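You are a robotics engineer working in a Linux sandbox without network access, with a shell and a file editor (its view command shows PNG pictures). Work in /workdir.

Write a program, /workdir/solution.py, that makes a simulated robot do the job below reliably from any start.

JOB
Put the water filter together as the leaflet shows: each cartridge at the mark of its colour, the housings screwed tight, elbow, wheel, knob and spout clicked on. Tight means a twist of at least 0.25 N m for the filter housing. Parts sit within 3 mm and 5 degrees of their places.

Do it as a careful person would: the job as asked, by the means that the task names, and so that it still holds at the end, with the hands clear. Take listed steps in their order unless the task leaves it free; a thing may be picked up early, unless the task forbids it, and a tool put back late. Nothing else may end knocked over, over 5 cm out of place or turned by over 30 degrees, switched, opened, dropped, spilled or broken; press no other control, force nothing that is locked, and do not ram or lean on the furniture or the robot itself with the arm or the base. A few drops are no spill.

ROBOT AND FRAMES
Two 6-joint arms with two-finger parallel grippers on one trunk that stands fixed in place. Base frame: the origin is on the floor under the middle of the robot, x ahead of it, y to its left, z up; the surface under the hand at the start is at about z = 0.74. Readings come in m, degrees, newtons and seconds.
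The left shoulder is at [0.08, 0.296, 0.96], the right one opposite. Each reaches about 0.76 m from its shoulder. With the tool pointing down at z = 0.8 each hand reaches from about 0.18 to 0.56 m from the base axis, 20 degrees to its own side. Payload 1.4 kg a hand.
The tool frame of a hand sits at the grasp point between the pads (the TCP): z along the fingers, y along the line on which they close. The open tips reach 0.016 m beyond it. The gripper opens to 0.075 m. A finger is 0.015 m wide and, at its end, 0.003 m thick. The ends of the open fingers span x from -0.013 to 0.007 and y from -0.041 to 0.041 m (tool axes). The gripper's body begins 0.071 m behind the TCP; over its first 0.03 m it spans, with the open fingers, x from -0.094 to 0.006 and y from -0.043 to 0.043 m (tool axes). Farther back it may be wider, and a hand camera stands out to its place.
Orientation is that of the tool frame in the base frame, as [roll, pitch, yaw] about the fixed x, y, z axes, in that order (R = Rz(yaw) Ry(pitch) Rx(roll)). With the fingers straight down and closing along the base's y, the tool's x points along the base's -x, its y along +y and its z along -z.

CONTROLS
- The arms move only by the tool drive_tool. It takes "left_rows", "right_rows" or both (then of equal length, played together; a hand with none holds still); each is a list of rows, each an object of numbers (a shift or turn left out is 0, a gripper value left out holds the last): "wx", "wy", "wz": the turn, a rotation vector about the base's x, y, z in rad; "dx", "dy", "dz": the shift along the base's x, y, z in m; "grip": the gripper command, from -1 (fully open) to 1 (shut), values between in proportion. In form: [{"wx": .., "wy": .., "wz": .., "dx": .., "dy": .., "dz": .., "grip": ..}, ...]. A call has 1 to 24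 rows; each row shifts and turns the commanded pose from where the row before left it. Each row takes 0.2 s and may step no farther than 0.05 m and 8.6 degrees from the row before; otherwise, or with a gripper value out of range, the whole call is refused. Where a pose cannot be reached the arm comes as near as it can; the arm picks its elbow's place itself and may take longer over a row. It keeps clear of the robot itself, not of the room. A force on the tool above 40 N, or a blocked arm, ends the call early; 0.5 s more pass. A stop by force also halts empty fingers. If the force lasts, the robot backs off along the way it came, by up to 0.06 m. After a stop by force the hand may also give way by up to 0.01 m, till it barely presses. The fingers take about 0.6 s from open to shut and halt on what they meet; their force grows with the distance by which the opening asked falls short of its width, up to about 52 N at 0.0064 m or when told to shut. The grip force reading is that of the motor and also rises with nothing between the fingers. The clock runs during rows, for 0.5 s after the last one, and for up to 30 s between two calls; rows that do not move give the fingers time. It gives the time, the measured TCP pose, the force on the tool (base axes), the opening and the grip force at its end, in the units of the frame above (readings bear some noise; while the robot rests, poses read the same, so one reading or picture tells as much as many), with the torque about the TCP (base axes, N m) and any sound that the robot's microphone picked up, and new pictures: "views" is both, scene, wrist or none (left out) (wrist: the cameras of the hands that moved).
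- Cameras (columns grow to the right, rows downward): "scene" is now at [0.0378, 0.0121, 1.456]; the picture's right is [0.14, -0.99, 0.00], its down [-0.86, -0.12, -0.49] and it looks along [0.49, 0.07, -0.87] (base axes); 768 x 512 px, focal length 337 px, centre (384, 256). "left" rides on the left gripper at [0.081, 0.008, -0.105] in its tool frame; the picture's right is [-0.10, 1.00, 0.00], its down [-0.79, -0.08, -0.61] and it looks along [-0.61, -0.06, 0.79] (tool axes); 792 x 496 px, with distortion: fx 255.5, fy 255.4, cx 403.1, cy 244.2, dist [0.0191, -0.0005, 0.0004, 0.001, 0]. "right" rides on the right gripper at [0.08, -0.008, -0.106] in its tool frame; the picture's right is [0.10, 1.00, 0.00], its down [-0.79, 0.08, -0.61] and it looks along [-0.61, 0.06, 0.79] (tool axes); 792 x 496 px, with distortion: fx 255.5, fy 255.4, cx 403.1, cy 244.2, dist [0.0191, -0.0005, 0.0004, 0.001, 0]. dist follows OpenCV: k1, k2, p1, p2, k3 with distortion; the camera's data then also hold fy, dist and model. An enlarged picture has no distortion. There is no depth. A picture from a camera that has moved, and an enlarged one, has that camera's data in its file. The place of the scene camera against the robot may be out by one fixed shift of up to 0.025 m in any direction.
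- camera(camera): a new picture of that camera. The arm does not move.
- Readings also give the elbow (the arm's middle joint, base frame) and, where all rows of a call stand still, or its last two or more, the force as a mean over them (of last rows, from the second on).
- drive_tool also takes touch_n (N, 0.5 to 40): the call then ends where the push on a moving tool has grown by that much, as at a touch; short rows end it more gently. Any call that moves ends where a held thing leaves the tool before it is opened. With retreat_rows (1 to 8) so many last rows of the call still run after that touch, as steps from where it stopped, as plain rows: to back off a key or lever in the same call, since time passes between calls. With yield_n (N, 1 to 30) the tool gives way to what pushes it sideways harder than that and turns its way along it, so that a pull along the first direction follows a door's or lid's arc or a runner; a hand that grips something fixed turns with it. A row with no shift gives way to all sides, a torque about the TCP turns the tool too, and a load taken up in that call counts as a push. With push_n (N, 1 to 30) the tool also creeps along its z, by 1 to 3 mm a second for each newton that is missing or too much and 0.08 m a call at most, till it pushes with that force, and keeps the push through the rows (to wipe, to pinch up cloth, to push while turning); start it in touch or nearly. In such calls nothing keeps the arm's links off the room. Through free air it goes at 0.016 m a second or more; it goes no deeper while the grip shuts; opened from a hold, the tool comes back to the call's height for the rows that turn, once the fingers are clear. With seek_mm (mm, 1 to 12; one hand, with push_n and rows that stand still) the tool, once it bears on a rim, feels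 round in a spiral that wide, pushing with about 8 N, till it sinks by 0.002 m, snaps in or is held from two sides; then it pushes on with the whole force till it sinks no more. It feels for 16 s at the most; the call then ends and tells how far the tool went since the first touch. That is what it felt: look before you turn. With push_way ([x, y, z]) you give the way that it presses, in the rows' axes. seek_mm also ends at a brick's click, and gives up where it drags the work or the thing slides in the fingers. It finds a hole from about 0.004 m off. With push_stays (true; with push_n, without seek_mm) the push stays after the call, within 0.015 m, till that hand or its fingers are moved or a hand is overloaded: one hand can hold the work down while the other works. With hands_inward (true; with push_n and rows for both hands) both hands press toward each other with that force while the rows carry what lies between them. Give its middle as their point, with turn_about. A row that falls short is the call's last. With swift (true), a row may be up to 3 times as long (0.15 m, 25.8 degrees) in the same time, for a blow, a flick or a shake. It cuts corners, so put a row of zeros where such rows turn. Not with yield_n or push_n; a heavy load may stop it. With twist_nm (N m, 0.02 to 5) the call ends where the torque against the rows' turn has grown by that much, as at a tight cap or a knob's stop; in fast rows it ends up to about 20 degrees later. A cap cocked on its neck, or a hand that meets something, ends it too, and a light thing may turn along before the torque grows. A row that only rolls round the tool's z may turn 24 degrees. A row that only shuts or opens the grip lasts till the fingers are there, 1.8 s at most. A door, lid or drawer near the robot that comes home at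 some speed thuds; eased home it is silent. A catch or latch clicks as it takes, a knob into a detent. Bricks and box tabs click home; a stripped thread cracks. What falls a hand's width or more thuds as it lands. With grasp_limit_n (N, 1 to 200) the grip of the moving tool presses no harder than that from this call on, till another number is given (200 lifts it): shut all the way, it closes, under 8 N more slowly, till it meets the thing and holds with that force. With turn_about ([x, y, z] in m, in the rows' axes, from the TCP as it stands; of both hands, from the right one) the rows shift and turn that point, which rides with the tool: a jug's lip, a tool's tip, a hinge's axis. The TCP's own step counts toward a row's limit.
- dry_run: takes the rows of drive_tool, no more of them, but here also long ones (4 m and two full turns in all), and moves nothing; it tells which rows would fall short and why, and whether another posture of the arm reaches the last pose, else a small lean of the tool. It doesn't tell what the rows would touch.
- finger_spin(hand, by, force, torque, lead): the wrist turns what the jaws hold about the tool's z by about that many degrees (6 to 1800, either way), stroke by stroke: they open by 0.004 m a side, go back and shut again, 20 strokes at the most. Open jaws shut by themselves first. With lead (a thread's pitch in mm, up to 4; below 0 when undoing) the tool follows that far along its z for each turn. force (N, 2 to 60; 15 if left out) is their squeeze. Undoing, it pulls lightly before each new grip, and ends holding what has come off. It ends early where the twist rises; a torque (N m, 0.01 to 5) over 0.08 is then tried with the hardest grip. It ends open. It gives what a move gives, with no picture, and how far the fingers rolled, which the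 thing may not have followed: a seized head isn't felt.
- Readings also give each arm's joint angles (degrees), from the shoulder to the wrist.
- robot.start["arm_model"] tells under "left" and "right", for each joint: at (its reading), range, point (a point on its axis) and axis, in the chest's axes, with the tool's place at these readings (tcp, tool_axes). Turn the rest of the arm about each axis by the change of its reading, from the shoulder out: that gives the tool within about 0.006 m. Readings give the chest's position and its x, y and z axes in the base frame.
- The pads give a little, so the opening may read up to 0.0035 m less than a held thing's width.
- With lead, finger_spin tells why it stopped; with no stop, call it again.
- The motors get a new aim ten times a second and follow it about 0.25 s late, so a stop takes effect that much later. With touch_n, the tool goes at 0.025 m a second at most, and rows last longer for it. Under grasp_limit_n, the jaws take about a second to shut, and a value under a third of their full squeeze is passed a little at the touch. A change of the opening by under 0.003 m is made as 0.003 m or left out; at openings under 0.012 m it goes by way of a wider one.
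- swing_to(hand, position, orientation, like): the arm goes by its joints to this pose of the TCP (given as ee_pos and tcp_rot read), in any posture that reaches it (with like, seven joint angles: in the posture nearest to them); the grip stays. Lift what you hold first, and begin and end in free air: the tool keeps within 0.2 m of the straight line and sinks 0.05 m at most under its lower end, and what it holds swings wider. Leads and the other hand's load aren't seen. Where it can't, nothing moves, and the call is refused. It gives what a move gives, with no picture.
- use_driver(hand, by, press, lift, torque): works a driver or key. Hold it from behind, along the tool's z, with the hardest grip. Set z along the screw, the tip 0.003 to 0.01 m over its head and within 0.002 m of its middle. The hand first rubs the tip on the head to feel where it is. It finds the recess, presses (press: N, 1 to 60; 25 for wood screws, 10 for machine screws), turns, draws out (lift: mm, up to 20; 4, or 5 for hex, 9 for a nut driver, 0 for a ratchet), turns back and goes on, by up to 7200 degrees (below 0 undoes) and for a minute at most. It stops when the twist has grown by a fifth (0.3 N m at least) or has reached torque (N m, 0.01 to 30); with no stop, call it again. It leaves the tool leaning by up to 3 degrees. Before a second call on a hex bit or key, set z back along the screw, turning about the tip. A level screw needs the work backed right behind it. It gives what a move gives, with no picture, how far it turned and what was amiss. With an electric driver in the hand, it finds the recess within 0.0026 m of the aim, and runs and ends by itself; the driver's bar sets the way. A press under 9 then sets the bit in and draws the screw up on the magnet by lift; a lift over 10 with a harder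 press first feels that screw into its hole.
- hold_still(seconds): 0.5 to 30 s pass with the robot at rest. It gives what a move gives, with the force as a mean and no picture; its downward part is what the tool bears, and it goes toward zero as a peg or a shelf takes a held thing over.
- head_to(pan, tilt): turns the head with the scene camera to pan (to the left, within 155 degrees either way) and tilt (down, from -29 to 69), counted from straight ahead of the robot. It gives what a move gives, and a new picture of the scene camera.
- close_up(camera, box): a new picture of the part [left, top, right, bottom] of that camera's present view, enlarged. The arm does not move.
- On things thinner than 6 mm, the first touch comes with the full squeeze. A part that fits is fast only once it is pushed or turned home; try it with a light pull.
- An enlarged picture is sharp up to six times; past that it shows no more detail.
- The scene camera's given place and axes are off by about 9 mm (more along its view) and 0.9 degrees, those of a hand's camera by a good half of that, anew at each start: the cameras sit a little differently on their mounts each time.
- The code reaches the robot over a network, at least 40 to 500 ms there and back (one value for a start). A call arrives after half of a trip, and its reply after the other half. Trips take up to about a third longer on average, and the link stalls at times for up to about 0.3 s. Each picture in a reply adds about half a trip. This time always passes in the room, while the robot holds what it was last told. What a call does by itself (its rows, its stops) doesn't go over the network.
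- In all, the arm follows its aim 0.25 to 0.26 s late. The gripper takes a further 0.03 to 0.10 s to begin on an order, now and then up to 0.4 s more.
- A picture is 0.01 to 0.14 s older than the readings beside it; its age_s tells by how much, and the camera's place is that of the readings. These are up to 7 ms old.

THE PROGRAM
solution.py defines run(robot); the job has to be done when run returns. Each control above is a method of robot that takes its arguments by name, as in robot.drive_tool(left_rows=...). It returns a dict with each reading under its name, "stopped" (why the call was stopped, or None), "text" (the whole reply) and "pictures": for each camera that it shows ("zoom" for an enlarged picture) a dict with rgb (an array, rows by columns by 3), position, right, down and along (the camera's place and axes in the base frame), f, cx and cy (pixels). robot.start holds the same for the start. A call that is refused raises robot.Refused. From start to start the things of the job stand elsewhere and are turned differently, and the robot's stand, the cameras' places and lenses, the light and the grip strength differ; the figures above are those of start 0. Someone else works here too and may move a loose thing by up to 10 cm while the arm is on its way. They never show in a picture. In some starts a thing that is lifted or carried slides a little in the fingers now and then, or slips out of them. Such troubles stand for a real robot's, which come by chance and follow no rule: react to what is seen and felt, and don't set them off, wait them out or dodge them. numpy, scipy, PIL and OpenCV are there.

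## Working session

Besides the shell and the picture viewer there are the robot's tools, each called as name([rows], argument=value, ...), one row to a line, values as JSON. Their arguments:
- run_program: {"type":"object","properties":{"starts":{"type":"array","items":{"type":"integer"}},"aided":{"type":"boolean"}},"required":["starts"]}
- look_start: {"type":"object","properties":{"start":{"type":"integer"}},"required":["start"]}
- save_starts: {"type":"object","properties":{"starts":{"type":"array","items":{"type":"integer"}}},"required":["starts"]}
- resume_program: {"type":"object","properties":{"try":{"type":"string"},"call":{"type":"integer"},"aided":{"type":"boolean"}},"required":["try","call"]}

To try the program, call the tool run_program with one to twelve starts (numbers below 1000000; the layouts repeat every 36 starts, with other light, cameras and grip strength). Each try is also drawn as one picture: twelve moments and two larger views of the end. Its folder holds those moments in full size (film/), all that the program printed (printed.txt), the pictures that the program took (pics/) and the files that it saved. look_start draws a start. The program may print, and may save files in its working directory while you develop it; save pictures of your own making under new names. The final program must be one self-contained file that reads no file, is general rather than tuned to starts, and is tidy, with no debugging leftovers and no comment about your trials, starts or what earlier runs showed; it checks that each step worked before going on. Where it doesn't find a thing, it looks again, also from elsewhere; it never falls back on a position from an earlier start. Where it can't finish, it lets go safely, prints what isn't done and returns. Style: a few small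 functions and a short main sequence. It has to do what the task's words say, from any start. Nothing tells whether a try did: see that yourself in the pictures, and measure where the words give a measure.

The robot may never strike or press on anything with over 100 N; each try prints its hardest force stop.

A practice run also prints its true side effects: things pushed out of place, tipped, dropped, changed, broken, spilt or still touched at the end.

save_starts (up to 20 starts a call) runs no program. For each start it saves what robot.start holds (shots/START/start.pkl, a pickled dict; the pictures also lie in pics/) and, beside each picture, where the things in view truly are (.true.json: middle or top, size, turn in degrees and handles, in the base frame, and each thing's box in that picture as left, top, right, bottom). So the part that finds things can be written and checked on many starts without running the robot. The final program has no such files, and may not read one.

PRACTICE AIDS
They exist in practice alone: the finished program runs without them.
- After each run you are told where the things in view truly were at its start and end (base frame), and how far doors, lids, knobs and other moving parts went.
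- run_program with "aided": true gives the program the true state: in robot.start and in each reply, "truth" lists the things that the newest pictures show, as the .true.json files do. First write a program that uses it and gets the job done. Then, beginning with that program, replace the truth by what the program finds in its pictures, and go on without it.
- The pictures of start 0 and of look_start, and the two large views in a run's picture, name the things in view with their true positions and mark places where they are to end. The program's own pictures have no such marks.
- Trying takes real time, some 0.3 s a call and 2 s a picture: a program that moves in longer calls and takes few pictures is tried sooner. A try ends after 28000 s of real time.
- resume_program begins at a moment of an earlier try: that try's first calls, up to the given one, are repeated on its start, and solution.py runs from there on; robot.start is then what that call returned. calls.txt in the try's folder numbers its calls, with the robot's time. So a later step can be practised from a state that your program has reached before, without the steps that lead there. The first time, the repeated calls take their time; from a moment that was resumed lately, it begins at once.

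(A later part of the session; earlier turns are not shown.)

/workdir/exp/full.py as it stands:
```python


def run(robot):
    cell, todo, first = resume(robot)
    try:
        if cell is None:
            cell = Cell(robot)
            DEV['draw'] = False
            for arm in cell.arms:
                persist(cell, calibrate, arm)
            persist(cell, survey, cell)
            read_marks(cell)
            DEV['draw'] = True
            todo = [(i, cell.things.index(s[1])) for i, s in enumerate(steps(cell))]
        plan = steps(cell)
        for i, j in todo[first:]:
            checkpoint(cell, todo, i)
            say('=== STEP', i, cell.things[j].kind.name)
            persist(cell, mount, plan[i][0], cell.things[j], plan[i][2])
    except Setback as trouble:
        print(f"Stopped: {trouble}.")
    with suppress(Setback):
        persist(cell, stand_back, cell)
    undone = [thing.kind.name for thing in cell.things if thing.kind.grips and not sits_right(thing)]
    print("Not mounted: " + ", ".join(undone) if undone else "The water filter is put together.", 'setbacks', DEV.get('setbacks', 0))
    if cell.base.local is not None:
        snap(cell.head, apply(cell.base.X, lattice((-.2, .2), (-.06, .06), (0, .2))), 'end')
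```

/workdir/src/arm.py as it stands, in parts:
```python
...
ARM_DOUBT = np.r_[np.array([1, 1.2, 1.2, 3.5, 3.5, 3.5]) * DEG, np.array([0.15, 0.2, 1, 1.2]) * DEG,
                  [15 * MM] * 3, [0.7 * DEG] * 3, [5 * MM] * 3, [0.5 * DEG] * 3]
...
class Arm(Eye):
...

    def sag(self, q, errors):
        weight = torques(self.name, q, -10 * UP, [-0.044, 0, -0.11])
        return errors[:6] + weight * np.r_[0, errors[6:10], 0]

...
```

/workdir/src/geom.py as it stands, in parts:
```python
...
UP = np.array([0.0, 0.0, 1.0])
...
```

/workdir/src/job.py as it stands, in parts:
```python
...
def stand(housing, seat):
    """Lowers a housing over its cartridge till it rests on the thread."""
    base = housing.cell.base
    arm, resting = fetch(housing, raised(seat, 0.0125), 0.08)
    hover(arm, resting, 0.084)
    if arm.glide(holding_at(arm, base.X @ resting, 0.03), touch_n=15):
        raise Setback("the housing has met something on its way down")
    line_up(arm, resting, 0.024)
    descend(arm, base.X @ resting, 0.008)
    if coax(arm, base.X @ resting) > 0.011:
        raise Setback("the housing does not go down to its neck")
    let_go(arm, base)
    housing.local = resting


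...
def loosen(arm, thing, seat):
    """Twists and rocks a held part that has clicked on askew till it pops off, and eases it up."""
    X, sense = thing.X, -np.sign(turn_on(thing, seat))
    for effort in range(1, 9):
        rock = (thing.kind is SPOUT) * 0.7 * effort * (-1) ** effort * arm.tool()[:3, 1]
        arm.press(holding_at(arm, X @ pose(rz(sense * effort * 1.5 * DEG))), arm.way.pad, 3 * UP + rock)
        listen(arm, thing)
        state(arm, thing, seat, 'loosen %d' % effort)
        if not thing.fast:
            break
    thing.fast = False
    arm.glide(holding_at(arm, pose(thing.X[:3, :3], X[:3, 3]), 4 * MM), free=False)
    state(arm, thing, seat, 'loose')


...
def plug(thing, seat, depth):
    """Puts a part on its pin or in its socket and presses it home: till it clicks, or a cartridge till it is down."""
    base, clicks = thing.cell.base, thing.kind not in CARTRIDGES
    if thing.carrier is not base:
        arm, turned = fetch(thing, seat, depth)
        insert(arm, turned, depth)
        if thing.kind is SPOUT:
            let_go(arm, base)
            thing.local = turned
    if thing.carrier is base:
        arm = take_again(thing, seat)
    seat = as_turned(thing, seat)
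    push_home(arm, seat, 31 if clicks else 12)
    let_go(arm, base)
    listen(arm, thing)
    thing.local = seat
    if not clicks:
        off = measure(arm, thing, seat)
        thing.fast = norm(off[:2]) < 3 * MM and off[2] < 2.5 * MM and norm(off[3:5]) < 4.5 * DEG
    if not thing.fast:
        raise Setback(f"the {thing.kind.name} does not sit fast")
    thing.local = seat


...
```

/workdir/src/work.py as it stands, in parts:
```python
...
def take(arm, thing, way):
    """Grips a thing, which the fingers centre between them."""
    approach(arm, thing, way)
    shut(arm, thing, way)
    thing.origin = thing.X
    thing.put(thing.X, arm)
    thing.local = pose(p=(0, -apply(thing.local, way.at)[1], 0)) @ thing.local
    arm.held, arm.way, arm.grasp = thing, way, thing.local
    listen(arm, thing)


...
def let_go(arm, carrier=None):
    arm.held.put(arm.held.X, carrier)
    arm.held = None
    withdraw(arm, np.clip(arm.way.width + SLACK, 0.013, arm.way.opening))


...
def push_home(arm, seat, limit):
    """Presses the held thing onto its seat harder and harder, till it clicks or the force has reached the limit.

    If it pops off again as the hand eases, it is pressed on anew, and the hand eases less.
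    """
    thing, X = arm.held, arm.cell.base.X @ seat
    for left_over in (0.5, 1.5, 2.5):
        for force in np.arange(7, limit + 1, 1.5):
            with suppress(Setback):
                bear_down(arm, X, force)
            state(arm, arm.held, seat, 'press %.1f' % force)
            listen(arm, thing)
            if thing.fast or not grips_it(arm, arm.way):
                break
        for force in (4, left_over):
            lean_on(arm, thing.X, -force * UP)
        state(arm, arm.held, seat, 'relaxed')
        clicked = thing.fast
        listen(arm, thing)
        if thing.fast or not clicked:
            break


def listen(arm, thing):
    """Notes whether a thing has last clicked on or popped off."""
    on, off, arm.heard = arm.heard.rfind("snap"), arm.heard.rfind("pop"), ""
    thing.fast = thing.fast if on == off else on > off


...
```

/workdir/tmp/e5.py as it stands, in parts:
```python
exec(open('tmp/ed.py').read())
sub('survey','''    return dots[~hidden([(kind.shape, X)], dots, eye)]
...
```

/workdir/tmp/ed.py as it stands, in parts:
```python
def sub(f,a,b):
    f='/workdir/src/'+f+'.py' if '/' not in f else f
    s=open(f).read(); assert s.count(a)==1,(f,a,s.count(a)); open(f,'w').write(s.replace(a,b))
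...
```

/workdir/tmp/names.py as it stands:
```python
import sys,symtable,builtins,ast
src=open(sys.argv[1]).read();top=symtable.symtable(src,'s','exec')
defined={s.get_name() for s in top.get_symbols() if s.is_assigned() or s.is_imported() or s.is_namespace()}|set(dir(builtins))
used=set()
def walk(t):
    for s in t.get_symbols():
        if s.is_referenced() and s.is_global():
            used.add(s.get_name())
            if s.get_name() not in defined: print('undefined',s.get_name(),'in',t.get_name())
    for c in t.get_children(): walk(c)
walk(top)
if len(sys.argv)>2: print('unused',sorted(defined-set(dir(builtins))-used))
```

```bash
cd /workdir && grep -h "heard" runs/03[6-9]_start*/log.txt runs/04[013]_start*/log.txt | sed 's/.*heard/heard/' | sort | uniq -c | sort -rn | head -20; grep -n "listen\|heard" src/*.py exp/full.py mk.sh; cat final.py mk.sh
```

```text
    299 heard': 'snap'}
     43 heard': 'pop'}
src/arm.py:71:        self.errors, self.sightings, self.mishaps, self.heard = np.zeros(len(ARM_DOUBT)), [], [], ""
src/arm.py:153:            self.heard += reply.get("heard") or ""
src/job.py:120:        listen(arm, arm.held)
src/job.py:317:        listen(arm, spout)
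src/job.py:327:        listen(arm, thing)
src/job.py:380:    listen(arm, thing)
src/work.py:89:    arm.heard = ""
src/work.py:120:    listen(arm, thing)
src/work.py:278:            listen(arm, thing)
src/work.py:285:        listen(arm, thing)
src/work.py:290:def listen(arm, thing):
src/work.py:292:    on, off, arm.heard = arm.heard.rfind("snap"), arm.heard.rfind("pop"), ""
import re, ast
src = ''.join(open(f'src/{n}.py').read() for n in 'geom vision parts arm survey plan work job'.split())
src = ''.join(l for l in src.splitlines(True) if not re.match(r'\s*(say|snap|snap_whole|state|report)\(', l))
def sub(a, b):
    global src
    assert src.count(a) == 1, (a, src.count(a))
    src = src.replace(a, b)
sub('''    seen = match_turn(thing, look_round(thing, seat), UP, thing.X[:3, 3], 24)
    return seen
''', '''    return match_turn(thing, look_round(thing, seat), UP, thing.X[:3, 3], 24)
''')
sub('''            thing.put(best.X)
        return best
''', '''            thing.put(best.X)
''')
sub('pivot, spread, rough=True):', 'pivot, spread):')
sub('if reach == 8 and rough:', 'if reach == 8:')
sub('X, pivot, gap=6):', 'X, pivot):')
sub('gap / view.f[0])', '6 / view.f[0])')
sub('''                choice = plan.take()
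''' [4:] + '''            pick(thing, *choice)
''', '''            pick(thing, *plan.take())
''')
sub('''        self.picture, self.rgb, self.screens = picture, picture["rgb"], list(screens)
        self.log = np.log(cv2.GaussianBlur(self.rgb.astype(np.float32), (0, 0), 0.9) + 12)
''', '''        self.picture, self.screens = picture, list(screens)
        self.log = np.log(cv2.GaussianBlur(picture["rgb"].astype(np.float32), (0, 0), 0.9) + 12)
''')
head = '''"""Puts the water filter together as its leaflet shows.

The parts are found by fitting their known shapes to the pictures, after each arm has been calibrated on the filter's
base. Every step is checked by sight, sound or torque, and after a setback it is begun anew. The main sequence is run().
"""
'''
src = head + src.rstrip('\n') + '\n'
ast.parse(src)
open('solution.py', 'w').write(src)
#!/bin/bash
# mk.sh [exp file]: dev build
cd /workdir; cat src/{geom,vision,parts,arm,survey,plan,work,job}.py $1 exp/devhooks.py > solution.py; python -m py_compile solution.py; python tmp/names.py solution.py; date
```

```bash
cd /workdir && cp -r src src_bak12 && cat > tmp/e1.py <<'EOF'
exec(open('tmp/ed.py').read())
sub('src/arm.py','''        self.errors, self.sightings, self.mishaps, self.heard = np.zeros(len(ARM_DOUBT)), [], [], ""
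        self.held = self.way = self.grasp = None
''','''        self.errors, self.sightings, self.mishaps = np.zeros(len(ARM_DOUBT)), [], []
        self.work = self.held = self.way = self.grasp = None
''')
sub('src/arm.py','''    def sag(self, q, errors):
''','''    def listen(self, sounds):
        """Notes whether the thing that the hand works at has last clicked on or popped off."""
        on, off = sounds.rfind("snap"), sounds.rfind("pop")
        if on != off and self.work is not None:
            self.work.fast = on > off

    def sag(self, q, errors):
''')
sub('src/arm.py','''            self.heard += reply.get("heard") or ""
''','''            self.listen(reply.get("heard") or "")
''')
sub('src/job.py','''        listen(arm, arm.held)
''','')
sub('src/job.py','''        listen(arm, spout)
''','')
sub('src/job.py','''3 * UP + rock)
        listen(arm, thing)
''','''3 * UP + rock)
''')
sub('src/job.py','''            thing.local = turned
    if thing.carrier is base:
''','''            thing.local = turned
            if thing.fast:
                return
    if thing.carrier is base:
''')
sub('src/job.py','''    let_go(arm, base)
    listen(arm, thing)
''','''    let_go(arm, base)
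''')
sub('src/work.py','''    arm.heard = ""
''','''    arm.work = thing
''')
sub('src/work.py','''thing, way, thing.local
    listen(arm, thing)
''','''thing, way, thing.local
''')
sub('src/work.py','''% force)
            listen(arm, thing)
''','''% force)
''')
sub('src/work.py','''                break
        for force in (4, left_over):
''','''                break
        clicked = thing.fast
        for force in (4, left_over):
''')
sub('src/work.py','''        clicked = thing.fast
        listen(arm, thing)
''','')
sub('src/work.py','''def listen(arm, thing):
    """Notes whether a thing has last clicked on or popped off."""
    on, off, arm.heard = arm.heard.rfind("snap"), arm.heard.rfind("pop"), ""
    thing.fast = thing.fast if on == off else on > off


''','')
EOF
python tmp/e1.py; diff -r src_bak12 src; cat tmp/ed.py; cat exp/full.py; sed -n 1,200p exp/devhooks.py; cat src/survey.py
```

```text
diff -r src_bak12/arm.py src/arm.py
71,72c71,72
<         self.errors, self.sightings, self.mishaps, self.heard = np.zeros(len(ARM_DOUBT)), [], [], ""
<         self.held = self.way = self.grasp = None
---
>         self.errors, self.sightings, self.mishaps = np.zeros(len(ARM_DOUBT)), [], []
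>         self.work = self.held = self.way = self.grasp = None
81a82,87
>     def listen(self, sounds):
>         """Notes whether the thing that the hand works at has last clicked on or popped off."""
>         on, off = sounds.rfind("snap"), sounds.rfind("pop")
>         if on != off and self.work is not None:
>             self.work.fast = on > off
> 
153c159
<             self.heard += reply.get("heard") or ""
---
>             self.listen(reply.get("heard") or "")
diff -r src_bak12/job.py src/job.py
120d119
<         listen(arm, arm.held)
317d315
<         listen(arm, spout)
327d324
<         listen(arm, thing)
374a372,373
>             if thing.fast:
>                 return
380d378
<     listen(arm, thing)
diff -r src_bak12/work.py src/work.py
89c89
<     arm.heard = ""
---
>     arm.work = thing
120d119
<     listen(arm, thing)
278d276
<             listen(arm, thing)
280a279
>         clicked = thing.fast
284,285d282
<         clicked = thing.fast
<         listen(arm, thing)
288,293d284
< 
< 
< def listen(arm, thing):
<     """Notes whether a thing has last clicked on or popped off."""
<     on, off, arm.heard = arm.heard.rfind("snap"), arm.heard.rfind("pop"), ""
<     thing.fast = thing.fast if on == off else on > off

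def sub(f,a,b):
    f='/workdir/src/'+f+'.py' if '/' not in f else f
    s=open(f).read(); assert s.count(a)==1,(f,a,s.count(a)); open(f,'w').write(s.replace(a,b))
def between(f,a,b,new):
    f='/workdir/src/'+f+'.py' if '/' not in f else f
    s=open(f).read(); i=s.index(a); j=s.index(b,i) if b else len(s); open(f,'w').write(s[:i]+new+s[j:])


def run(robot):
    cell, todo, first = resume(robot)
    try:
        if cell is None:
            cell = Cell(robot)
            DEV['draw'] = False
            for arm in cell.arms:
                persist(cell, calibrate, arm)
            persist(cell, survey, cell)
            read_marks(cell)
            DEV['draw'] = True
            todo = [(i, cell.things.index(s[1])) for i, s in enumerate(steps(cell))]
        plan = steps(cell)
        for i, j in todo[first:]:
            checkpoint(cell, todo, i)
            say('=== STEP', i, cell.things[j].kind.name)
            persist(cell, mount, plan[i][0], cell.things[j], plan[i][2])
    except Setback as trouble:
        print(f"Stopped: {trouble}.")
    with suppress(Setback):
        persist(cell, stand_back, cell)
    undone = [thing.kind.name for thing in cell.things if thing.kind.grips and not sits_right(thing)]
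    print("Not mounted: " + ", ".join(undone) if undone else "The water filter is put together.", 'setbacks', DEV.get('setbacks', 0))
    if cell.base.local is not None:
        snap(cell.head, apply(cell.base.X, lattice((-.2, .2), (-.06, .06), (0, .2))), 'end')


# ---- dev hooks
import sys, time, pickle, traceback
np.set_printoptions(precision=2, suppress=True, linewidth=220)
LOG, FITS, DEV = [], [], dict(n=0, draw=True, t=0.0, truth={})
_log = open('log.txt', 'w')
def say(*a):
    print('[%d %.0fs]' % (len(LOG), DEV['t']), *a, file=_log, flush=True)
def true_turn():
    t = DEV.get('yaws', {})
    return 'TRUE %s' % {k[-5:]: (round((t[k] - t['filter base'] + 180) % 360 - 180, 1), DEV['tilts'][k]) for k in t if k[-5:] in ('elbow', 'spout') and 'filter base' in t}
def desc(T):
    h = np.cross(T[:3, 1], UP)
    return 'h%.0f l%.0f' % (bearing(h) / DEG, math.atan2(T[:3, 2] @ unit(h), -T[2, 2]) / DEG)
def state(arm, thing, seat, tag=''):
    X = inv(thing.cell.base.X) @ thing.X
    say(tag, 'off', (X - seat)[:3, 3] / MM, 'tilt', rotvec(X[:3, :3] @ seat[:3, :3].T) / DEG, 'F', arm.force, 'M', arm.torque, 'w %.1f' % (arm.width / MM))
def snap(eye, points, name, border=0.03):
    v = eye.zoom(np.atleast_2d(points), border, 0.1 * MM); cv2.imwrite('f%04d_%s.jpg' % (len(LOG), name), v.rgb[:, :, ::-1]); return v
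def snap_whole(*eyes):
    DEV['setbacks'] = DEV.get('setbacks', 0) + 1
    for eye in eyes: cv2.imwrite('f%04d_whole_%s.jpg' % (len(LOG), eye.name), eye.whole().rgb[:, :, ::-1])
def checkpoint(cell, todo, i):
    meta = lambda p: {**p, 'rgb': p['rgb'].shape}
    owner = lambda t: None if t.carrier is None else 'base'
    st = dict(things=[(t.local, owner(t)) for t in cell.things], fast=[t.fast for t in cell.things], todo=todo, i=i, outline=cell.outline, order=[cell.things.index(c) for c in cell.cartridges],
              arms=[(a.errors, a.sightings, a.aim, a.mount, meta(a.picture)) for a in cell.arms], head=(cell.head.mount, meta(cell.head.picture)), n=len(LOG), t=DEV['t'])
    pickle.dump(st, open('ck%02d.pkl' % i, 'wb')); say('checkpoint', i, 'call', len(LOG))
def resume(robot):
    if not robot.start['time_s']: return None, None, 0
    st = pickle.load(open('/workdir/resume.pkl', 'rb')); assert abs(st['t'] - robot.start['time_s']) < 0.5, (st['t'], robot.start['time_s'])
    full = lambda p: {**p, 'rgb': np.zeros(p['rgb'], np.uint8)}
    robot.start = dict(robot.start, pictures=dict(left=full(st['arms'][0][4]), right=full(st['arms'][1][4]), scene=full(st['head'][1])))
    cell = Cell(robot); cell.outline = st['outline']; cell.head.mount, cell.head.level_known = st['head'][0], True
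    for a, x in zip(cell.arms, st['arms']): a.errors, a.sightings, a.aim, a.mount = x[:4]
    for t, (local, owner) in zip(cell.things, st['things']): t.local, t.carrier = local, cell.base if owner else None
    for t, f in zip(cell.things, st['fast']): t.fast = f
    cell.cartridges = [cell.things[k] for k in st['order']]; LOG.extend([None] * st['n']); DEV['t'] = st['t']
    return cell, st['todo'], st['i']
def start_no():
    import os, re
    say(os.getcwd()); return int(re.findall(r'\d+', os.getcwd())[-1])
def ready(robot, arms=(0, 1)):
    cell = Cell(robot); d = DEV['draw']; DEV['draw'] = False
    for arm in cell.arms: park(arm, (Shape(box((150, 900), (-800, 800), (0, 920))), np.eye(4)))
    survey(cell)
    for i in arms: calibrate(cell.arms[i]); park(cell.arms[i])
    dumpcell('ready.pkl'); DEV['draw'] = d; return cell
class Recorder:
    def __init__(s, r):
        s._r, s.start, s.Refused = r, r.start, r.Refused; s._truth(r.start)
    def _truth(s, r):
        t = r.get('truth')
        if t:
            DEV['truth'] = t
            for x in (t['things'] if isinstance(t, dict) else t): DEV.setdefault('yaws', {})[x['name']] = x.get('yaw'); DEV.setdefault('tilts', {})[x['name']] = x.get('tilt')
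    def __getattr__(s, name):
        def call(**k):
            r = getattr(s._r, name)(**k)
            LOG.append((name, k, {a: b for a, b in r.items() if a != 'pictures'}))
            DEV['t'] = r.get('time_s') or DEV['t']; s._truth(r)
            extra = [k for k in r if not k.startswith(('left', 'right', 'chest', 'head')) and k not in ('stops so far', 'stopped', 'text', 'time_s', 'pictures', 'truth')]
            if name not in ('camera','close_up','head_to') and (r.get('stopped') or extra): say('  !!', name, r.get('stopped'), {k: r[k] for k in extra if not k.startswith('stopped')})
            return r
        return call
def overlay(view, shape, X, name):
    im = view.rgb[:, :, ::-1].copy()
    t = Trace(view, shape, X, X[:3, 3], gap=5); o, c = t.match(2)
    for uv, oo, cc in zip(t.uv, o, c):
        cv2.circle(im, tuple((uv * 8).round().astype(int)), 8, (0, 255, 0) if abs(oo) < 1.3 and cc > .3 else (0, 0, 255), -1, cv2.LINE_AA, 3)
    cv2.putText(im, name, (5, 20), 0, .7, (0, 255, 255), 2)
    cv2.imwrite('f%04d_%s.jpg' % (len(LOG), name.split()[0]), im)
_Fit = Fit.__init__
def _fit(self, shape, guess, views, pivot, spread, rough=True):
    _Fit(self, shape, guess, views, pivot, spread, rough)
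    self.shape, self.views, self.guess = shape, views, guess
Fit.__init__ = _fit
def report(fit, name):
    if fit is None: return say(name, 'no fit')
    s = step_between(fit.guess, fit.X, fit.pivot)
    say('  fit', name, 'share %.2f n %d' % (fit.share, fit.count), 'at', fit.X[:3, 3] / MM, 'step', s[:3] / MM, s[3:] / DEG, 'sd', np.sqrt(np.diag(fit.covariance))[:3] / MM)
    if DEV.get('keep'): FITS.append((name, [(v.picture, v.T) for v in fit.views], fit.X, fit.share))
    if DEV['draw'] and not (name.startswith('strayed') and fit.share > 0.6): overlay(fit.views[0], fit.shape, fit.X, '%s %.2f' % (name.replace(' ', '_'), fit.share))
_find = Cell.find
def _find2(self, thing, eye, view):
    t = time.process_time(); fit = _find(self, thing, eye, view); report(fit, 'find ' + thing.kind.name); return fit
Cell.find = _find2
_sight = Arm.sight
def _sight2(self, fit, *a, **k):
    _sight(self, fit, *a, **k); report(fit, 'sight ' + self.name)
Arm.sight = _sight2
_cfit = Cell.fit
def _cfit2(self, thing, *a, **k):
    fit = _cfit(self, thing, *a, **k)
    if sys._getframe(1).f_code.co_name not in ('<genexpr>', '<listcomp>', 'find'): report(fit, sys._getframe(1).f_code.co_name + ' ' + thing.kind.name)
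    return fit
Cell.fit = _cfit2
_cinit = Cell.__init__
def _cinit2(self, robot):
    _cinit(self, robot); DEV['cell'] = self
Cell.__init__ = _cinit2
def dumpcell(name='cell.pkl'):
    c = DEV['cell']
    pickle.dump(([(t.kind.name, None if t.local is None else t.X) for t in c.things], [(a.errors, a.q, a.width, a.mount) for a in c.arms], c.outline), open(name, 'wb'))
_run = run
def run(robot):
    try: _run(Recorder(robot))
    except Exception:
        say(traceback.format_exc()); print(traceback.format_exc()[-600:])
    if 'cell' in DEV: dumpcell()
    if FITS: pickle.dump(FITS, open('fits.pkl', 'wb'))
    pickle.dump(LOG, open('log.pkl', 'wb')); say('cpu', time.process_time())


# ---------------------------------------------------------------- finding things

TINT = np.array([[1 / 3, 1, 0], [1 / 3, -1, -1], [1 / 3, 0, 1]], np.float32)


class Thing:
    """One thing of the kit. Its pose counts from its carrier: the base, the arm that holds it, or nothing."""

    def __init__(self, cell, kind):
        self.cell, self.kind, self.seat, self.origin = cell, kind, None, None
        self.forget()

    def forget(self):
        self.carrier, self.local, self.fast = None, None, False

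    @property
    def X(self):
        return self.frame() @ self.local

    def frame(self):
        if self.carrier is None:
            return np.eye(4)
        return self.carrier.tool() if isinstance(self.carrier, Arm) else self.carrier.X

    def put(self, X, carrier=None):
        self.carrier = carrier
        self.local = inv(self.frame()) @ X

    @property
    def middle(self):
        return apply(self.X, self.kind.middle)

    @property
    def body(self):
        return self.kind.shape, self.X


def tints(view):
    """Each pixel's colour as counted from the table's."""
    spots = lattice(np.arange(0.24, 0.76, 0.02), np.arange(-0.56, 0.57, 0.02), TABLE)
    colours = sample(view.log, view.pixels(spots[view.shows(spots)])[None])[0]
    blueness = colours[:, 2] - colours[:, 0]
    table = np.median(colours[blueness >= np.percentile(blueness, 55)], 0)
    return (view.log - table) @ TINT


def likeness(tint, colour):
    """From 0 to 1, how near tints come to a colour."""
    tolerance = np.r_[0.33, [0.025 + 0.22 * norm(colour[1:])] * 2] + [0, 0.015, 0.015] * np.array(colour[0] < -0.7)
    return np.exp(-0.5 * (((tint - colour) / tolerance) ** 2).sum(-1)).astype(np.float32)


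def table_top(view):
    """The table's outline, as far as the view shows it."""
    xs, ys = np.arange(0.05, 1.0, 0.01), np.arange(-0.9, 0.9, 0.01)
    spots = np.stack(np.meshgrid(xs, ys, TABLE, indexing="ij"), -1)[:, :, 0]
    tint = sample(tints(view), view.pixels(spots))
    plain = (np.abs(tint) < (0.5, 0.05, 0.05)).all(-1) & view.shows(spots)
    plain = cv2.morphologyEx(plain.astype(np.uint8), cv2.MORPH_OPEN, np.ones((3, 3)))
    _, labels, stats, _ = cv2.connectedComponentsWithStats(plain)
    return ConvexHull(spots[(plain > 0) & (stats[labels, cv2.CC_STAT_AREA] > 150)][:, :2]).equations


def inside(outline, points):
    """How far points lie inside an outline."""
    return -(points[..., :2] @ outline[:, :2].T + outline[:, 2]).max(-1)


def colour_map(kind, view, known):
    """From 0 to 1, how like the kind's colour each pixel is; 0 on the known bodies and on areas too wide for it."""
    like = likeness(tints(view), kind.colour)
    if not kind.large:
        square = np.ones([int(0.1 * view.f[0] / (view.eye[2] - TABLE))] * 2)
        like = (like - cv2.morphologyEx(cv2.blur(like, (7, 7)), cv2.MORPH_OPEN, square)).clip(0)
    for shape, X in known:
        for solid in shape.solids:
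            cv2.fillConvexPoly(like, cv2.convexHull(view.pixels(apply(X, solid.corners)).round().astype(np.int32)), 0)
    return cv2.GaussianBlur(like, (0, 0), 0.8)


def seen_dots(kind, X, eye):
    dots = apply(X, kind.dots)
    return dots[~hidden([(kind.shape, X)], dots + 2 * MM * unit(eye - dots), eye)]


def proposals(kind, view, spots, like, count):
    """Up to so many poses, at different spots and likeliest first, at which the view has the kind's colour."""
    near = cv2.dilate(like, np.ones((5, 5)))
    scores, poses = [0.12], [np.zeros((4, 4))]
    for turned in kind.layings(60 if kind.large else 12):
        dots, blanks = seen_dots(kind, turned, view.eye - spots.mean(0)), apply(turned, kind.blanks)
        if len(dots) < 5:
            continue
        at = spots[sample(near, view.pixels((spots + dots[len(dots) // 2])[:, None]))[:, 0] > 0.15]
        if len(at):
            values = sample(like, view.pixels(at[:30000, None] + np.r_[dots, blanks]))
            score = values[:, :len(dots)].mean(1) - values[:, len(dots):].sum(1) / max(1, len(blanks))
            best = np.argsort(-score)[:300]
            scores += list(score[best])
            poses += list(pose(p=at[best]) @ turned)
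    scores, poses, chosen = np.array(scores), np.array(poses), []
    sights = unit(apply(poses, kind.middle) - view.eye)
    while len(chosen) < count and scores.argmax():
        chosen.append(poses[scores.argmax()])
        apart = norm(sights - sights[scores.argmax()])[1:] * norm(chosen[-1][:3, 3] - view.eye)
        scores[1:][apart < min(0.7 * kind.radius, 0.06)] = 0
    return chosen


def lookalikes(kind, X, view):
    """The ways in which a kind may lie where the view shows something like pose X, each laid on the edges there."""
    middle, spread = apply(X, kind.middle), doubt(np.array([400, 400, 15]) * kind.radius, (1, 1, 5))
    sight, level, found = middle - view.eye, apply(X, kind.corners)[:, 2].min(), []
    for Y in kind.layings(24):
        height = level + apply(Y, kind.middle)[2]
        pivot = middle + sight * (height - middle[2]) / sight[2]
        Y = pose(p=np.r_[pivot[:2], level]) @ Y
        trace = Trace(view, kind.shape, Y, pivot)
        if len(trace.uv) > 20:
            step, score = search(trace, spread)
            found.append((score, nudged(Y, step, pivot)))
    return [Y for _, Y in sorted(found, key=lambda option: -option[0])[:6]]


class Cell:
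    """The robot, and what it knows of the things on the table."""

    def __init__(self, robot):
        self.robot, self.arms, self.outline, self.chance = robot, [], None, np.random.default_rng(0)
        self.arms, self.head = [Arm(self, hand) for hand in SIDE], Head(self)
        new = partial(Thing, self)
        self.base, self.leaflet, self.rest, self.block, self.wheel, self.knob, self.elbow, self.spout = map(
            new, (BASE, LEAFLET, REST, BLOCK, WHEEL, KNOB, ELBOW, SPOUT))
        self.rings, self.housings = [new(RING) for _ in NECKS], [new(HOUSING) for _ in NECKS]
        self.cartridges = [new(kind) for kind in CARTRIDGES]
        self.things = [self.base, self.leaflet, self.rest, self.block, *self.rings, *self.housings, *self.cartridges,
                       self.wheel, self.knob, self.spout, self.elbow]

    def other(self, arm):
        return self.arms[arm is self.arms[0]]

    def bodies(self, *without):
        return [thing.body for thing in self.things if thing.local is not None and thing not in without
                and (thing.carrier is not self.base or self.base.local is not None)]

    def fit(self, thing, guess, views, spread, pivot=None):
        """Fits a thing in views in which other things may hide it."""
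        others = self.bodies(thing) if thing is not self.leaflet else []
        pivot = apply(guess, thing.kind.middle) if pivot is None else pivot
        return Fit(thing.kind.shape, guess, [view.behind(others) for view in views], pivot, spread)

    def spots(self, thing):
        """The places where a thing may be: on the table or on top of something, and a part within reach."""
        step = 0.008 if thing.kind.large else 0.006
        spots = lattice(np.arange(0.1, 0.95, step), np.arange(-0.8, 0.8, step), TABLE)
        reach = norm((spots[:, None] - list(FOOT.values()))[..., :2]).min(1)
        spots = spots[(inside(self.outline, spots) > 0) & (reach < (0.78 if thing.kind.grips else 1))]
        for under, half, height in ((self.rest, (0.14, 0.03), 14), (self.base, (0.2, 0.06), DECK)):
            if under.local is not None and thing.kind.grips:
                spots[(np.abs(apply(inv(under.X), spots)[:, :2]) < half).all(1), 2] += height * MM
        return spots

    def find(self, thing, eye, view):
        """Looks for a thing in a view and checks each likely place in an enlarged one."""
        kind, fits = thing.kind, []
        backdrops = [other for other in self.things
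                     if other.kind.large and likeness(other.kind.colour, kind.colour) < 0.15]
        like = colour_map(kind, view, self.bodies(thing, *backdrops) + view.screens)
        places = [[X] for X in proposals(kind, view, self.spots(thing), like, 6)]
        if kind is SPOUT and self.block.local is not None:
            places.insert(0, list(leaning(raised(upright(self.block.X), 4 * MM), circle(24), 4)))
        if kind is SPOUT and thing.seat is not None:
            places.insert(0, list(leaning(self.base.X @ thing.seat, circle(24), 2)))
        for guesses in places:
            close = eye.zoom(np.vstack([apply(X, kind.corners) for X in guesses]), 0.02 + min(0.04, 0.6 * kind.radius))
            spread = doubt((4, 4, 1.5), (1, 1, 6))
            if kind.large:
                guesses += [guesses[0] @ pose(rz(math.pi))] * (kind is BASE)
                spread = doubt((20, 20, 1.5), (0.5, 0.5, 4)) if self.head.level_known else doubt(12, (1, 1, 3))
            elif len(guesses) == 1:
                guesses = lookalikes(kind, guesses[0], close.behind(self.bodies(thing)))
            for fit in [self.fit(thing, X, [close], spread) for X in guesses]:
                dots = seen_dots(kind, fit.X, view.eye)
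                taken = any(norm(apply(fit.X - X, kind.middle)) < 0.012
                            for shape, X in self.bodies(thing) if shape is kind.shape)
                if len(dots) and sample(like, view.pixels(dots)[None]).mean() > 0.1 and not taken:
                    fits.append(fit)
            if max(map(merit, fits), default=0) > 0.7:
                break
        best = max(fits, key=merit, default=None)
        if best is not None and merit(best) > 0.55:
            thing.put(best.X)
        return best


def leaning(hole, yaw, degrees):
    """The spout's pose in a hole, where it leans towards its outlet."""
    return hole @ pose(rz(yaw)) @ shift(-degrees / 3, 0, 0) @ pose(ry(degrees * DEG))


def merit(fit):
    return fit.share * min(1, fit.count / 60) + 1e-4 * fit.count
```

```bash
cd /workdir && cat > tmp/t121.py <<'EOF'
import glob,pickle,collections
c=collections.Counter(); keys=collections.defaultdict(set)
for r in sorted(glob.glob('runs/04[013]_start*')):
    for e in pickle.load(open(r+'/log.pkl','rb')):
        if e is None: continue
        n,k,rep=e
        keys[n]|=set(rep)
        if rep.get('heard'): c[n,rep['heard']]+=1
        if n!='drive_tool' and ('heard' in rep.get('text','')): c[n,'text']+=1
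print(c)
for n in keys: print(n,sorted(keys[n]))
EOF
python tmp/t121.py; ./mk.sh exp/full.py
```

```text
Counter({('drive_tool', 'snap'): 147, ('drive_tool', 'pop'): 7})
drive_tool ['chest axes', 'chest position', 'head pan, tilt', 'heard', 'left hand out of reach, approached as far as the arm can', "left joints allow a turn about the tool's z of", 'left_ee_pos', 'left_elbow', 'left_ft_force', 'left_ft_torque', 'left_gripper_force', 'left_gripper_width', 'left_joint angles', 'left_mean force', 'left_tcp_rot', "right joints allow a turn about the tool's z of", 'right_ee_pos', 'right_elbow', 'right_ft_force', 'right_ft_torque', 'right_gripper_force', 'right_gripper_width', 'right_joint angles', 'right_mean force', 'right_tcp_rot', 'stopped', 'stopped in row 1 (left hand)', 'stopped in row 1 (right hand)', 'stopped in row 10 (left hand)', 'stopped in row 11 (left hand)', 'stopped in row 11 (right hand)', 'stopped in row 12 (left hand)', 'stopped in row 12 (right hand)', 'stopped in row 13 (left hand)', 'stopped in row 13 (right hand)', 'stopped in row 14 (left hand)', 'stopped in row 14 (right hand)', 'stopped in row 15 (left hand)', 'stopped in row 15 (right hand)', 'stopped in row 16 (left hand)', 'stopped in row 16 (right hand)', 'stopped in row 17 (left hand)', 'stopped in row 17 (right hand)', 'stopped in row 18 (left hand)', 'stopped in row 18 (right hand)', 'stopped in row 19 (left hand)', 'stopped in row 2 (left hand)', 'stopped in row 20 (left hand)', 'stopped in row 22 (left hand)', 'stopped in row 22 (right hand)', 'stopped in row 23 (left hand)', 'stopped in row 23 (right hand)', 'stopped in row 24 (left hand)', 'stopped in row 24 (right hand)', 'stopped in row 3 (left hand)', 'stopped in row 3 (right hand)', 'stopped in row 4 (left hand)', 'stopped in row 4 (right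 hand)', 'stopped in row 5 (left hand)', 'stopped in row 5 (right hand)', 'stopped in row 6 (left hand)', 'stopped in row 6 (right hand)', 'stopped in row 7 (right hand)', 'stopped in row 8 (left hand)', 'stopped in row 9 (left hand)', 'stopped in row 9 (right hand)', 'stops so far', 'text', 'time_s']
head_to ['chest axes', 'chest position', 'head pan, tilt', 'left_ee_pos', 'left_elbow', 'left_ft_force', 'left_ft_torque', 'left_gripper_force', 'left_gripper_width', 'left_joint angles', 'left_tcp_rot', 'right_ee_pos', 'right_elbow', 'right_ft_force', 'right_ft_torque', 'right_gripper_force', 'right_gripper_width', 'right_joint angles', 'right_tcp_rot', 'stopped', 'stops so far', 'text', 'time_s']
camera ['stopped', 'taken', 'text']
close_up ['1.20 times; it has an f, cx and cy of its own', '1.21 times; it has an f, cx and cy of its own', '1.22 times; it has an f, cx and cy of its own', '1.23 times; it has an f, cx and cy of its own', '1.24 times; it has an f, cx and cy of its own', '1.25 times; it has an f, cx and cy of its own', '1.26 times; it has an f, cx and cy of its own', '1.27 times; it has an f, cx and cy of its own', '1.28 times; it has an f, cx and cy of its own', '1.29 times; it has an f, cx and cy of its own', '1.30 times; it has an f, cx and cy of its own', '1.31 times; it has an f, cx and cy of its own', '1.32 times; it has an f, cx and cy of its own', '1.33 times; it has an f, cx and cy of its own', '1.34 times; it has an f, cx and cy of its own', '1.35 times; it has an f, cx and cy of its own', '1.36 times; it has an f, cx and cy of its own', '1.37 times; it has an f, cx and cy of its own', '1.38 times; it has an f, cx and cy of its own', '1.39 times; it has an f, cx and cy of its own', '1.40 times; it has an f, cx and cy of its own', '1.41 times; it has an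 f, cx and cy of its own', '1.42 times; it has an f, cx and cy of its own', '1.43 times; it has an f, cx and cy of its own', '1.44 times; it has an f, cx and cy of its own', '1.45 times; it has an f, cx and cy of its own', '1.46 times; it has an f, cx and cy of its own', '1.47 times; it has an f, cx and cy of its own', '1.48 times; it has an f, cx and cy of its own', '1.49 times; it has an f, cx and cy of its own', '1.50 times; it has an f, cx and cy of its own', '1.51 times; it has an f, cx and cy of its own', '1.52 times; it has an f, cx and cy of its own', '1.53 times; it has an f, cx and cy of its own', '1.54 times; it has an f, cx and cy of its own', '1.55 times; it has an f, cx and cy of its own', '1.56 times; it has an f, cx and cy of its own', '1.57 times; it has an f, cx and cy of its own', '1.58 times; it has an f, cx and cy of its own', '1.59 times; it has an f, cx and cy of its own', '1.60 times; it has an f, cx and cy of its own', '1.61 times; it has an f, cx and cy of its own', '1.62 times; it has an f, cx and cy of its own', '1.63 times; it has an f, cx and cy of its own', '1.64 times; it has an f, cx and cy of its own', '1.65 times; it has an f, cx and cy of its own', '1.66 times; it has an f, cx and cy of its own', '1.67 times; it has an f, cx and cy of its own', '1.68 times; it has an f, cx and cy of its own', '1.69 times; it has an f, cx and cy of its own', '1.70 times; it has an f, cx and cy of its own', '1.71 times; it has an f, cx and cy of its own', '1.72 times; it has an f, cx and cy of its own', '1.73 times; it has an f, cx and cy of its own', '1.74 times; it has an f, cx and cy of its own', '1.75 times; it has an f, cx and cy of its own', '1.76 times; it has an f, cx and cy of its own', '1.77 times; it has an f, cx and cy of its own', '1.78 times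; it has an f, cx and cy of its own', '1.79 times; it has an f, cx and cy of its own', '1.80 times; it has an f, cx and cy of its own', '1.81 times; it has an f, cx and cy of its own', '1.82 times; it has an f, cx and cy of its own', '1.83 times; it has an f, cx and cy of its own', '1.84 times; it has an f, cx and cy of its own', '1.85 times; it has an f, cx and cy of its own', '1.86 times; it has an f, cx and cy of its own', '1.87 times; it has an f, cx and cy of its own', '1.88 times; it has an f, cx and cy of its own', '1.89 times; it has an f, cx and cy of its own', '1.90 times; it has an f, cx and cy of its own', '1.91 times; it has an f, cx and cy of its own', '1.92 times; it has an f, cx and cy of its own', '1.93 times; it has an f, cx and cy of its own', '1.94 times; it has an f, cx and cy of its own', '1.95 times; it has an f, cx and cy of its own', '1.96 times; it has an f, cx and cy of its own', '1.97 times; it has an f, cx and cy of its own', '1.98 times; it has an f, cx and cy of its own', '1.99 times; it has an f, cx and cy of its own', '2.00 times; it has an f, cx and cy of its own', '2.01 times; it has an f, cx and cy of its own', '2.02 times; it has an f, cx and cy of its own', '2.03 times; it has an f, cx and cy of its own', '2.04 times; it has an f, cx and cy of its own', '2.05 times; it has an f, cx and cy of its own', '2.06 times; it has an f, cx and cy of its own', '2.07 times; it has an f, cx and cy of its own', '2.08 times; it has an f, cx and cy of its own', '2.09 times; it has an f, cx and cy of its own', '2.10 times; it has an f, cx and cy of its own', '2.11 times; it has an f, cx and cy of its own', '2.12 times; it has an f, cx and cy of its own', '2.13 times; it has an f, cx and cy of its own', '2.14 times; it has an f, cx and cy of its own',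 '2.15 times; it has an f, cx and cy of its own', '2.16 times; it has an f, cx and cy of its own', '2.17 times; it has an f, cx and cy of its own', '2.18 times; it has an f, cx and cy of its own', '2.19 times; it has an f, cx and cy of its own', '2.20 times; it has an f, cx and cy of its own', '2.21 times; it has an f, cx and cy of its own', '2.22 times; it has an f, cx and cy of its own', '2.23 times; it has an f, cx and cy of its own', '2.24 times; it has an f, cx and cy of its own', '2.25 times; it has an f, cx and cy of its own', '2.26 times; it has an f, cx and cy of its own', '2.27 times; it has an f, cx and cy of its own', '2.28 times; it has an f, cx and cy of its own', '2.29 times; it has an f, cx and cy of its own', '2.30 times; it has an f, cx and cy of its own', '2.31 times; it has an f, cx and cy of its own', '2.32 times; it has an f, cx and cy of its own', '2.33 times; it has an f, cx and cy of its own', '2.34 times; it has an f, cx and cy of its own', '2.35 times; it has an f, cx and cy of its own', '2.36 times; it has an f, cx and cy of its own', '2.37 times; it has an f, cx and cy of its own', '2.38 times; it has an f, cx and cy of its own', '2.39 times; it has an f, cx and cy of its own', '2.40 times; it has an f, cx and cy of its own', '2.41 times; it has an f, cx and cy of its own', '2.42 times; it has an f, cx and cy of its own', '2.43 times; it has an f, cx and cy of its own', '2.44 times; it has an f, cx and cy of its own', '2.45 times; it has an f, cx and cy of its own', '2.46 times; it has an f, cx and cy of its own', '2.47 times; it has an f, cx and cy of its own', '2.48 times; it has an f, cx and cy of its own', '2.49 times; it has an f, cx and cy of its own', '2.50 times; it has an f, cx and cy of its own', '2.51 times; it has an f, cx and cy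 of its own', '2.52 times; it has an f, cx and cy of its own', '2.53 times; it has an f, cx and cy of its own', '2.54 times; it has an f, cx and cy of its own', '2.55 times; it has an f, cx and cy of its own', '2.56 times; it has an f, cx and cy of its own', '2.57 times; it has an f, cx and cy of its own', '2.58 times; it has an f, cx and cy of its own', '2.59 times; it has an f, cx and cy of its own', '2.60 times; it has an f, cx and cy of its own', '2.61 times; it has an f, cx and cy of its own', '2.62 times; it has an f, cx and cy of its own', '2.63 times; it has an f, cx and cy of its own', '2.64 times; it has an f, cx and cy of its own', '2.65 times; it has an f, cx and cy of its own', '2.66 times; it has an f, cx and cy of its own', '2.67 times; it has an f, cx and cy of its own', '2.68 times; it has an f, cx and cy of its own', '2.69 times; it has an f, cx and cy of its own', '2.70 times; it has an f, cx and cy of its own', '2.71 times; it has an f, cx and cy of its own', '2.72 times; it has an f, cx and cy of its own', '2.73 times; it has an f, cx and cy of its own', '2.74 times; it has an f, cx and cy of its own', '2.75 times; it has an f, cx and cy of its own', '2.76 times; it has an f, cx and cy of its own', '2.77 times; it has an f, cx and cy of its own', '2.78 times; it has an f, cx and cy of its own', '2.79 times; it has an f, cx and cy of its own', '2.80 times; it has an f, cx and cy of its own', '2.81 times; it has an f, cx and cy of its own', '2.82 times; it has an f, cx and cy of its own', '2.83 times; it has an f, cx and cy of its own', '2.84 times; it has an f, cx and cy of its own', '2.85 times; it has an f, cx and cy of its own', '2.86 times; it has an f, cx and cy of its own', '2.87 times; it has an f, cx and cy of its own', '2.88 times; it has an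 f, cx and cy of its own', '2.89 times; it has an f, cx and cy of its own', '2.90 times; it has an f, cx and cy of its own', '2.91 times; it has an f, cx and cy of its own', '2.92 times; it has an f, cx and cy of its own', '2.93 times; it has an f, cx and cy of its own', '2.94 times; it has an f, cx and cy of its own', '2.95 times; it has an f, cx and cy of its own', '2.96 times; it has an f, cx and cy of its own', '2.97 times; it has an f, cx and cy of its own', '2.98 times; it has an f, cx and cy of its own', '2.99 times; it has an f, cx and cy of its own', '3.00 times; it has an f, cx and cy of its own', '3.01 times; it has an f, cx and cy of its own', '3.02 times; it has an f, cx and cy of its own', '3.03 times; it has an f, cx and cy of its own', '3.04 times; it has an f, cx and cy of its own', '3.05 times; it has an f, cx and cy of its own', '3.06 times; it has an f, cx and cy of its own', '3.07 times; it has an f, cx and cy of its own', '3.08 times; it has an f, cx and cy of its own', '3.09 times; it has an f, cx and cy of its own', '3.10 times; it has an f, cx and cy of its own', '3.11 times; it has an f, cx and cy of its own', '3.12 times; it has an f, cx and cy of its own', '3.13 times; it has an f, cx and cy of its own', '3.14 times; it has an f, cx and cy of its own', '3.15 times; it has an f, cx and cy of its own', '3.16 times; it has an f, cx and cy of its own', '3.17 times; it has an f, cx and cy of its own', '3.18 times; it has an f, cx and cy of its own', '3.19 times; it has an f, cx and cy of its own', '3.20 times; it has an f, cx and cy of its own', '3.21 times; it has an f, cx and cy of its own', '3.22 times; it has an f, cx and cy of its own', '3.23 times; it has an f, cx and cy of its own', '3.24 times; it has an f, cx and cy of its own', '3.25 times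; it has an f, cx and cy of its own', '3.26 times; it has an f, cx and cy of its own', '3.27 times; it has an f, cx and cy of its own', '3.28 times; it has an f, cx and cy of its own', '3.29 times; it has an f, cx and cy of its own', '3.30 times; it has an f, cx and cy of its own', '3.31 times; it has an f, cx and cy of its own', '3.32 times; it has an f, cx and cy of its own', '3.33 times; it has an f, cx and cy of its own', '3.34 times; it has an f, cx and cy of its own', '3.35 times; it has an f, cx and cy of its own', '3.36 times; it has an f, cx and cy of its own', '3.37 times; it has an f, cx and cy of its own', '3.38 times; it has an f, cx and cy of its own', '3.39 times; it has an f, cx and cy of its own', '3.40 times; it has an f, cx and cy of its own', '3.41 times; it has an f, cx and cy of its own', '3.42 times; it has an f, cx and cy of its own', '3.43 times; it has an f, cx and cy of its own', '3.44 times; it has an f, cx and cy of its own', '3.45 times; it has an f, cx and cy of its own', '3.46 times; it has an f, cx and cy of its own', '3.47 times; it has an f, cx and cy of its own', '3.48 times; it has an f, cx and cy of its own', '3.49 times; it has an f, cx and cy of its own', '3.50 times; it has an f, cx and cy of its own', '3.51 times; it has an f, cx and cy of its own', '3.52 times; it has an f, cx and cy of its own', '3.53 times; it has an f, cx and cy of its own', '3.54 times; it has an f, cx and cy of its own', '3.55 times; it has an f, cx and cy of its own', '3.56 times; it has an f, cx and cy of its own', '3.57 times; it has an f, cx and cy of its own', '3.58 times; it has an f, cx and cy of its own', '3.59 times; it has an f, cx and cy of its own', '3.60 times; it has an f, cx and cy of its own', '3.61 times; it has an f, cx and cy of its own',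 '3.62 times; it has an f, cx and cy of its own', '3.63 times; it has an f, cx and cy of its own', '3.64 times; it has an f, cx and cy of its own', '3.65 times; it has an f, cx and cy of its own', '3.66 times; it has an f, cx and cy of its own', '3.67 times; it has an f, cx and cy of its own', '3.68 times; it has an f, cx and cy of its own', '3.69 times; it has an f, cx and cy of its own', '3.70 times; it has an f, cx and cy of its own', '3.71 times; it has an f, cx and cy of its own', '3.72 times; it has an f, cx and cy of its own', '3.73 times; it has an f, cx and cy of its own', '3.74 times; it has an f, cx and cy of its own', '3.75 times; it has an f, cx and cy of its own', '3.76 times; it has an f, cx and cy of its own', '3.77 times; it has an f, cx and cy of its own', '3.78 times; it has an f, cx and cy of its own', '3.79 times; it has an f, cx and cy of its own', '3.80 times; it has an f, cx and cy of its own', '3.81 times; it has an f, cx and cy of its own', '3.82 times; it has an f, cx and cy of its own', '3.83 times; it has an f, cx and cy of its own', '3.84 times; it has an f, cx and cy of its own', '3.85 times; it has an f, cx and cy of its own', '3.86 times; it has an f, cx and cy of its own', '3.87 times; it has an f, cx and cy of its own', '3.88 times; it has an f, cx and cy of its own', '3.89 times; it has an f, cx and cy of its own', '3.90 times; it has an f, cx and cy of its own', '3.91 times; it has an f, cx and cy of its own', '3.92 times; it has an f, cx and cy of its own', '3.93 times; it has an f, cx and cy of its own', '3.94 times; it has an f, cx and cy of its own', '3.95 times; it has an f, cx and cy of its own', '3.96 times; it has an f, cx and cy of its own', '3.97 times; it has an f, cx and cy of its own', '3.98 times; it has an f, cx and cy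 of its own', '3.99 times; it has an f, cx and cy of its own', '4.00 times; it has an f, cx and cy of its own', '4.01 times; it has an f, cx and cy of its own', '4.02 times; it has an f, cx and cy of its own', '4.03 times; it has an f, cx and cy of its own', '4.04 times; it has an f, cx and cy of its own', '4.05 times; it has an f, cx and cy of its own', '4.06 times; it has an f, cx and cy of its own', '4.07 times; it has an f, cx and cy of its own', '4.08 times; it has an f, cx and cy of its own', '4.09 times; it has an f, cx and cy of its own', '4.10 times; it has an f, cx and cy of its own', '4.11 times; it has an f, cx and cy of its own', '4.12 times; it has an f, cx and cy of its own', '4.13 times; it has an f, cx and cy of its own', '4.14 times; it has an f, cx and cy of its own', '4.15 times; it has an f, cx and cy of its own', '4.16 times; it has an f, cx and cy of its own', '4.17 times; it has an f, cx and cy of its own', '4.18 times; it has an f, cx and cy of its own', '4.19 times; it has an f, cx and cy of its own', '4.20 times; it has an f, cx and cy of its own', '4.21 times; it has an f, cx and cy of its own', '4.22 times; it has an f, cx and cy of its own', '4.23 times; it has an f, cx and cy of its own', '4.24 times; it has an f, cx and cy of its own', '4.25 times; it has an f, cx and cy of its own', '4.27 times; it has an f, cx and cy of its own', '4.28 times; it has an f, cx and cy of its own', '4.29 times; it has an f, cx and cy of its own', '4.30 times; it has an f, cx and cy of its own', '4.31 times; it has an f, cx and cy of its own', '4.32 times; it has an f, cx and cy of its own', '4.34 times; it has an f, cx and cy of its own', '4.35 times; it has an f, cx and cy of its own', '4.36 times; it has an f, cx and cy of its own', '4.37 times; it has an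 f, cx and cy of its own', '4.38 times; it has an f, cx and cy of its own', '4.39 times; it has an f, cx and cy of its own', '4.41 times; it has an f, cx and cy of its own', '4.42 times; it has an f, cx and cy of its own', '4.43 times; it has an f, cx and cy of its own', '4.44 times; it has an f, cx and cy of its own', '4.45 times; it has an f, cx and cy of its own', '4.46 times; it has an f, cx and cy of its own', '4.47 times; it has an f, cx and cy of its own', '4.48 times; it has an f, cx and cy of its own', '4.49 times; it has an f, cx and cy of its own', '4.50 times; it has an f, cx and cy of its own', '4.51 times; it has an f, cx and cy of its own', '4.52 times; it has an f, cx and cy of its own', '4.53 times; it has an f, cx and cy of its own', '4.54 times; it has an f, cx and cy of its own', '4.56 times; it has an f, cx and cy of its own', '4.57 times; it has an f, cx and cy of its own', '4.58 times; it has an f, cx and cy of its own', '4.59 times; it has an f, cx and cy of its own', '4.60 times; it has an f, cx and cy of its own', '4.61 times; it has an f, cx and cy of its own', '4.62 times; it has an f, cx and cy of its own', '4.63 times; it has an f, cx and cy of its own', '4.64 times; it has an f, cx and cy of its own', '4.65 times; it has an f, cx and cy of its own', '4.66 times; it has an f, cx and cy of its own', '4.67 times; it has an f, cx and cy of its own', '4.68 times; it has an f, cx and cy of its own', '4.70 times; it has an f, cx and cy of its own', '4.71 times; it has an f, cx and cy of its own', '4.72 times; it has an f, cx and cy of its own', '4.74 times; it has an f, cx and cy of its own', '4.77 times; it has an f, cx and cy of its own', '4.78 times; it has an f, cx and cy of its own', '4.79 times; it has an f, cx and cy of its own', '4.80 times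; it has an f, cx and cy of its own', '4.83 times; it has an f, cx and cy of its own', '4.86 times; it has an f, cx and cy of its own', '4.88 times; it has an f, cx and cy of its own', '4.89 times; it has an f, cx and cy of its own', '4.92 times; it has an f, cx and cy of its own', '4.95 times; it has an f, cx and cy of its own', '4.96 times; it has an f, cx and cy of its own', '4.97 times; it has an f, cx and cy of its own', '4.99 times; it has an f, cx and cy of its own', '5.02 times; it has an f, cx and cy of its own', '5.05 times; it has an f, cx and cy of its own', '5.07 times; it has an f, cx and cy of its own', '5.09 times; it has an f, cx and cy of its own', '5.12 times; it has an f, cx and cy of its own', '5.15 times; it has an f, cx and cy of its own', '5.17 times; it has an f, cx and cy of its own', '5.19 times; it has an f, cx and cy of its own', '5.22 times; it has an f, cx and cy of its own', '5.23 times; it has an f, cx and cy of its own', '5.26 times; it has an f, cx and cy of its own', '5.28 times; it has an f, cx and cy of its own', '5.30 times; it has an f, cx and cy of its own', '5.33 times; it has an f, cx and cy of its own', '5.37 times; it has an f, cx and cy of its own', '5.39 times; it has an f, cx and cy of its own', '5.41 times; it has an f, cx and cy of its own', '5.45 times; it has an f, cx and cy of its own', '5.49 times; it has an f, cx and cy of its own', '5.50 times; it has an f, cx and cy of its own', '5.51 times; it has an f, cx and cy of its own', '5.56 times; it has an f, cx and cy of its own', '5.57 times; it has an f, cx and cy of its own', '5.61 times; it has an f, cx and cy of its own', '5.63 times; it has an f, cx and cy of its own', '5.65 times; it has an f, cx and cy of its own', '5.69 times; it has an f, cx and cy of its own',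 '5.73 times; it has an f, cx and cy of its own', '5.75 times; it has an f, cx and cy of its own', '5.77 times; it has an f, cx and cy of its own', '5.82 times; it has an f, cx and cy of its own', '5.86 times; it has an f, cx and cy of its own', '5.95 times; it has an f, cx and cy of its own', '6.00 times; it has an f, cx and cy of its own', '6.03 times; it has an f, cx and cy of its own', '6.04 times; it has an f, cx and cy of its own', '6.05 times; it has an f, cx and cy of its own', '6.11 times; it has an f, cx and cy of its own', '6.14 times; it has an f, cx and cy of its own', 'stopped', 'text']
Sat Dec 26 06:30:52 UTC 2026
```

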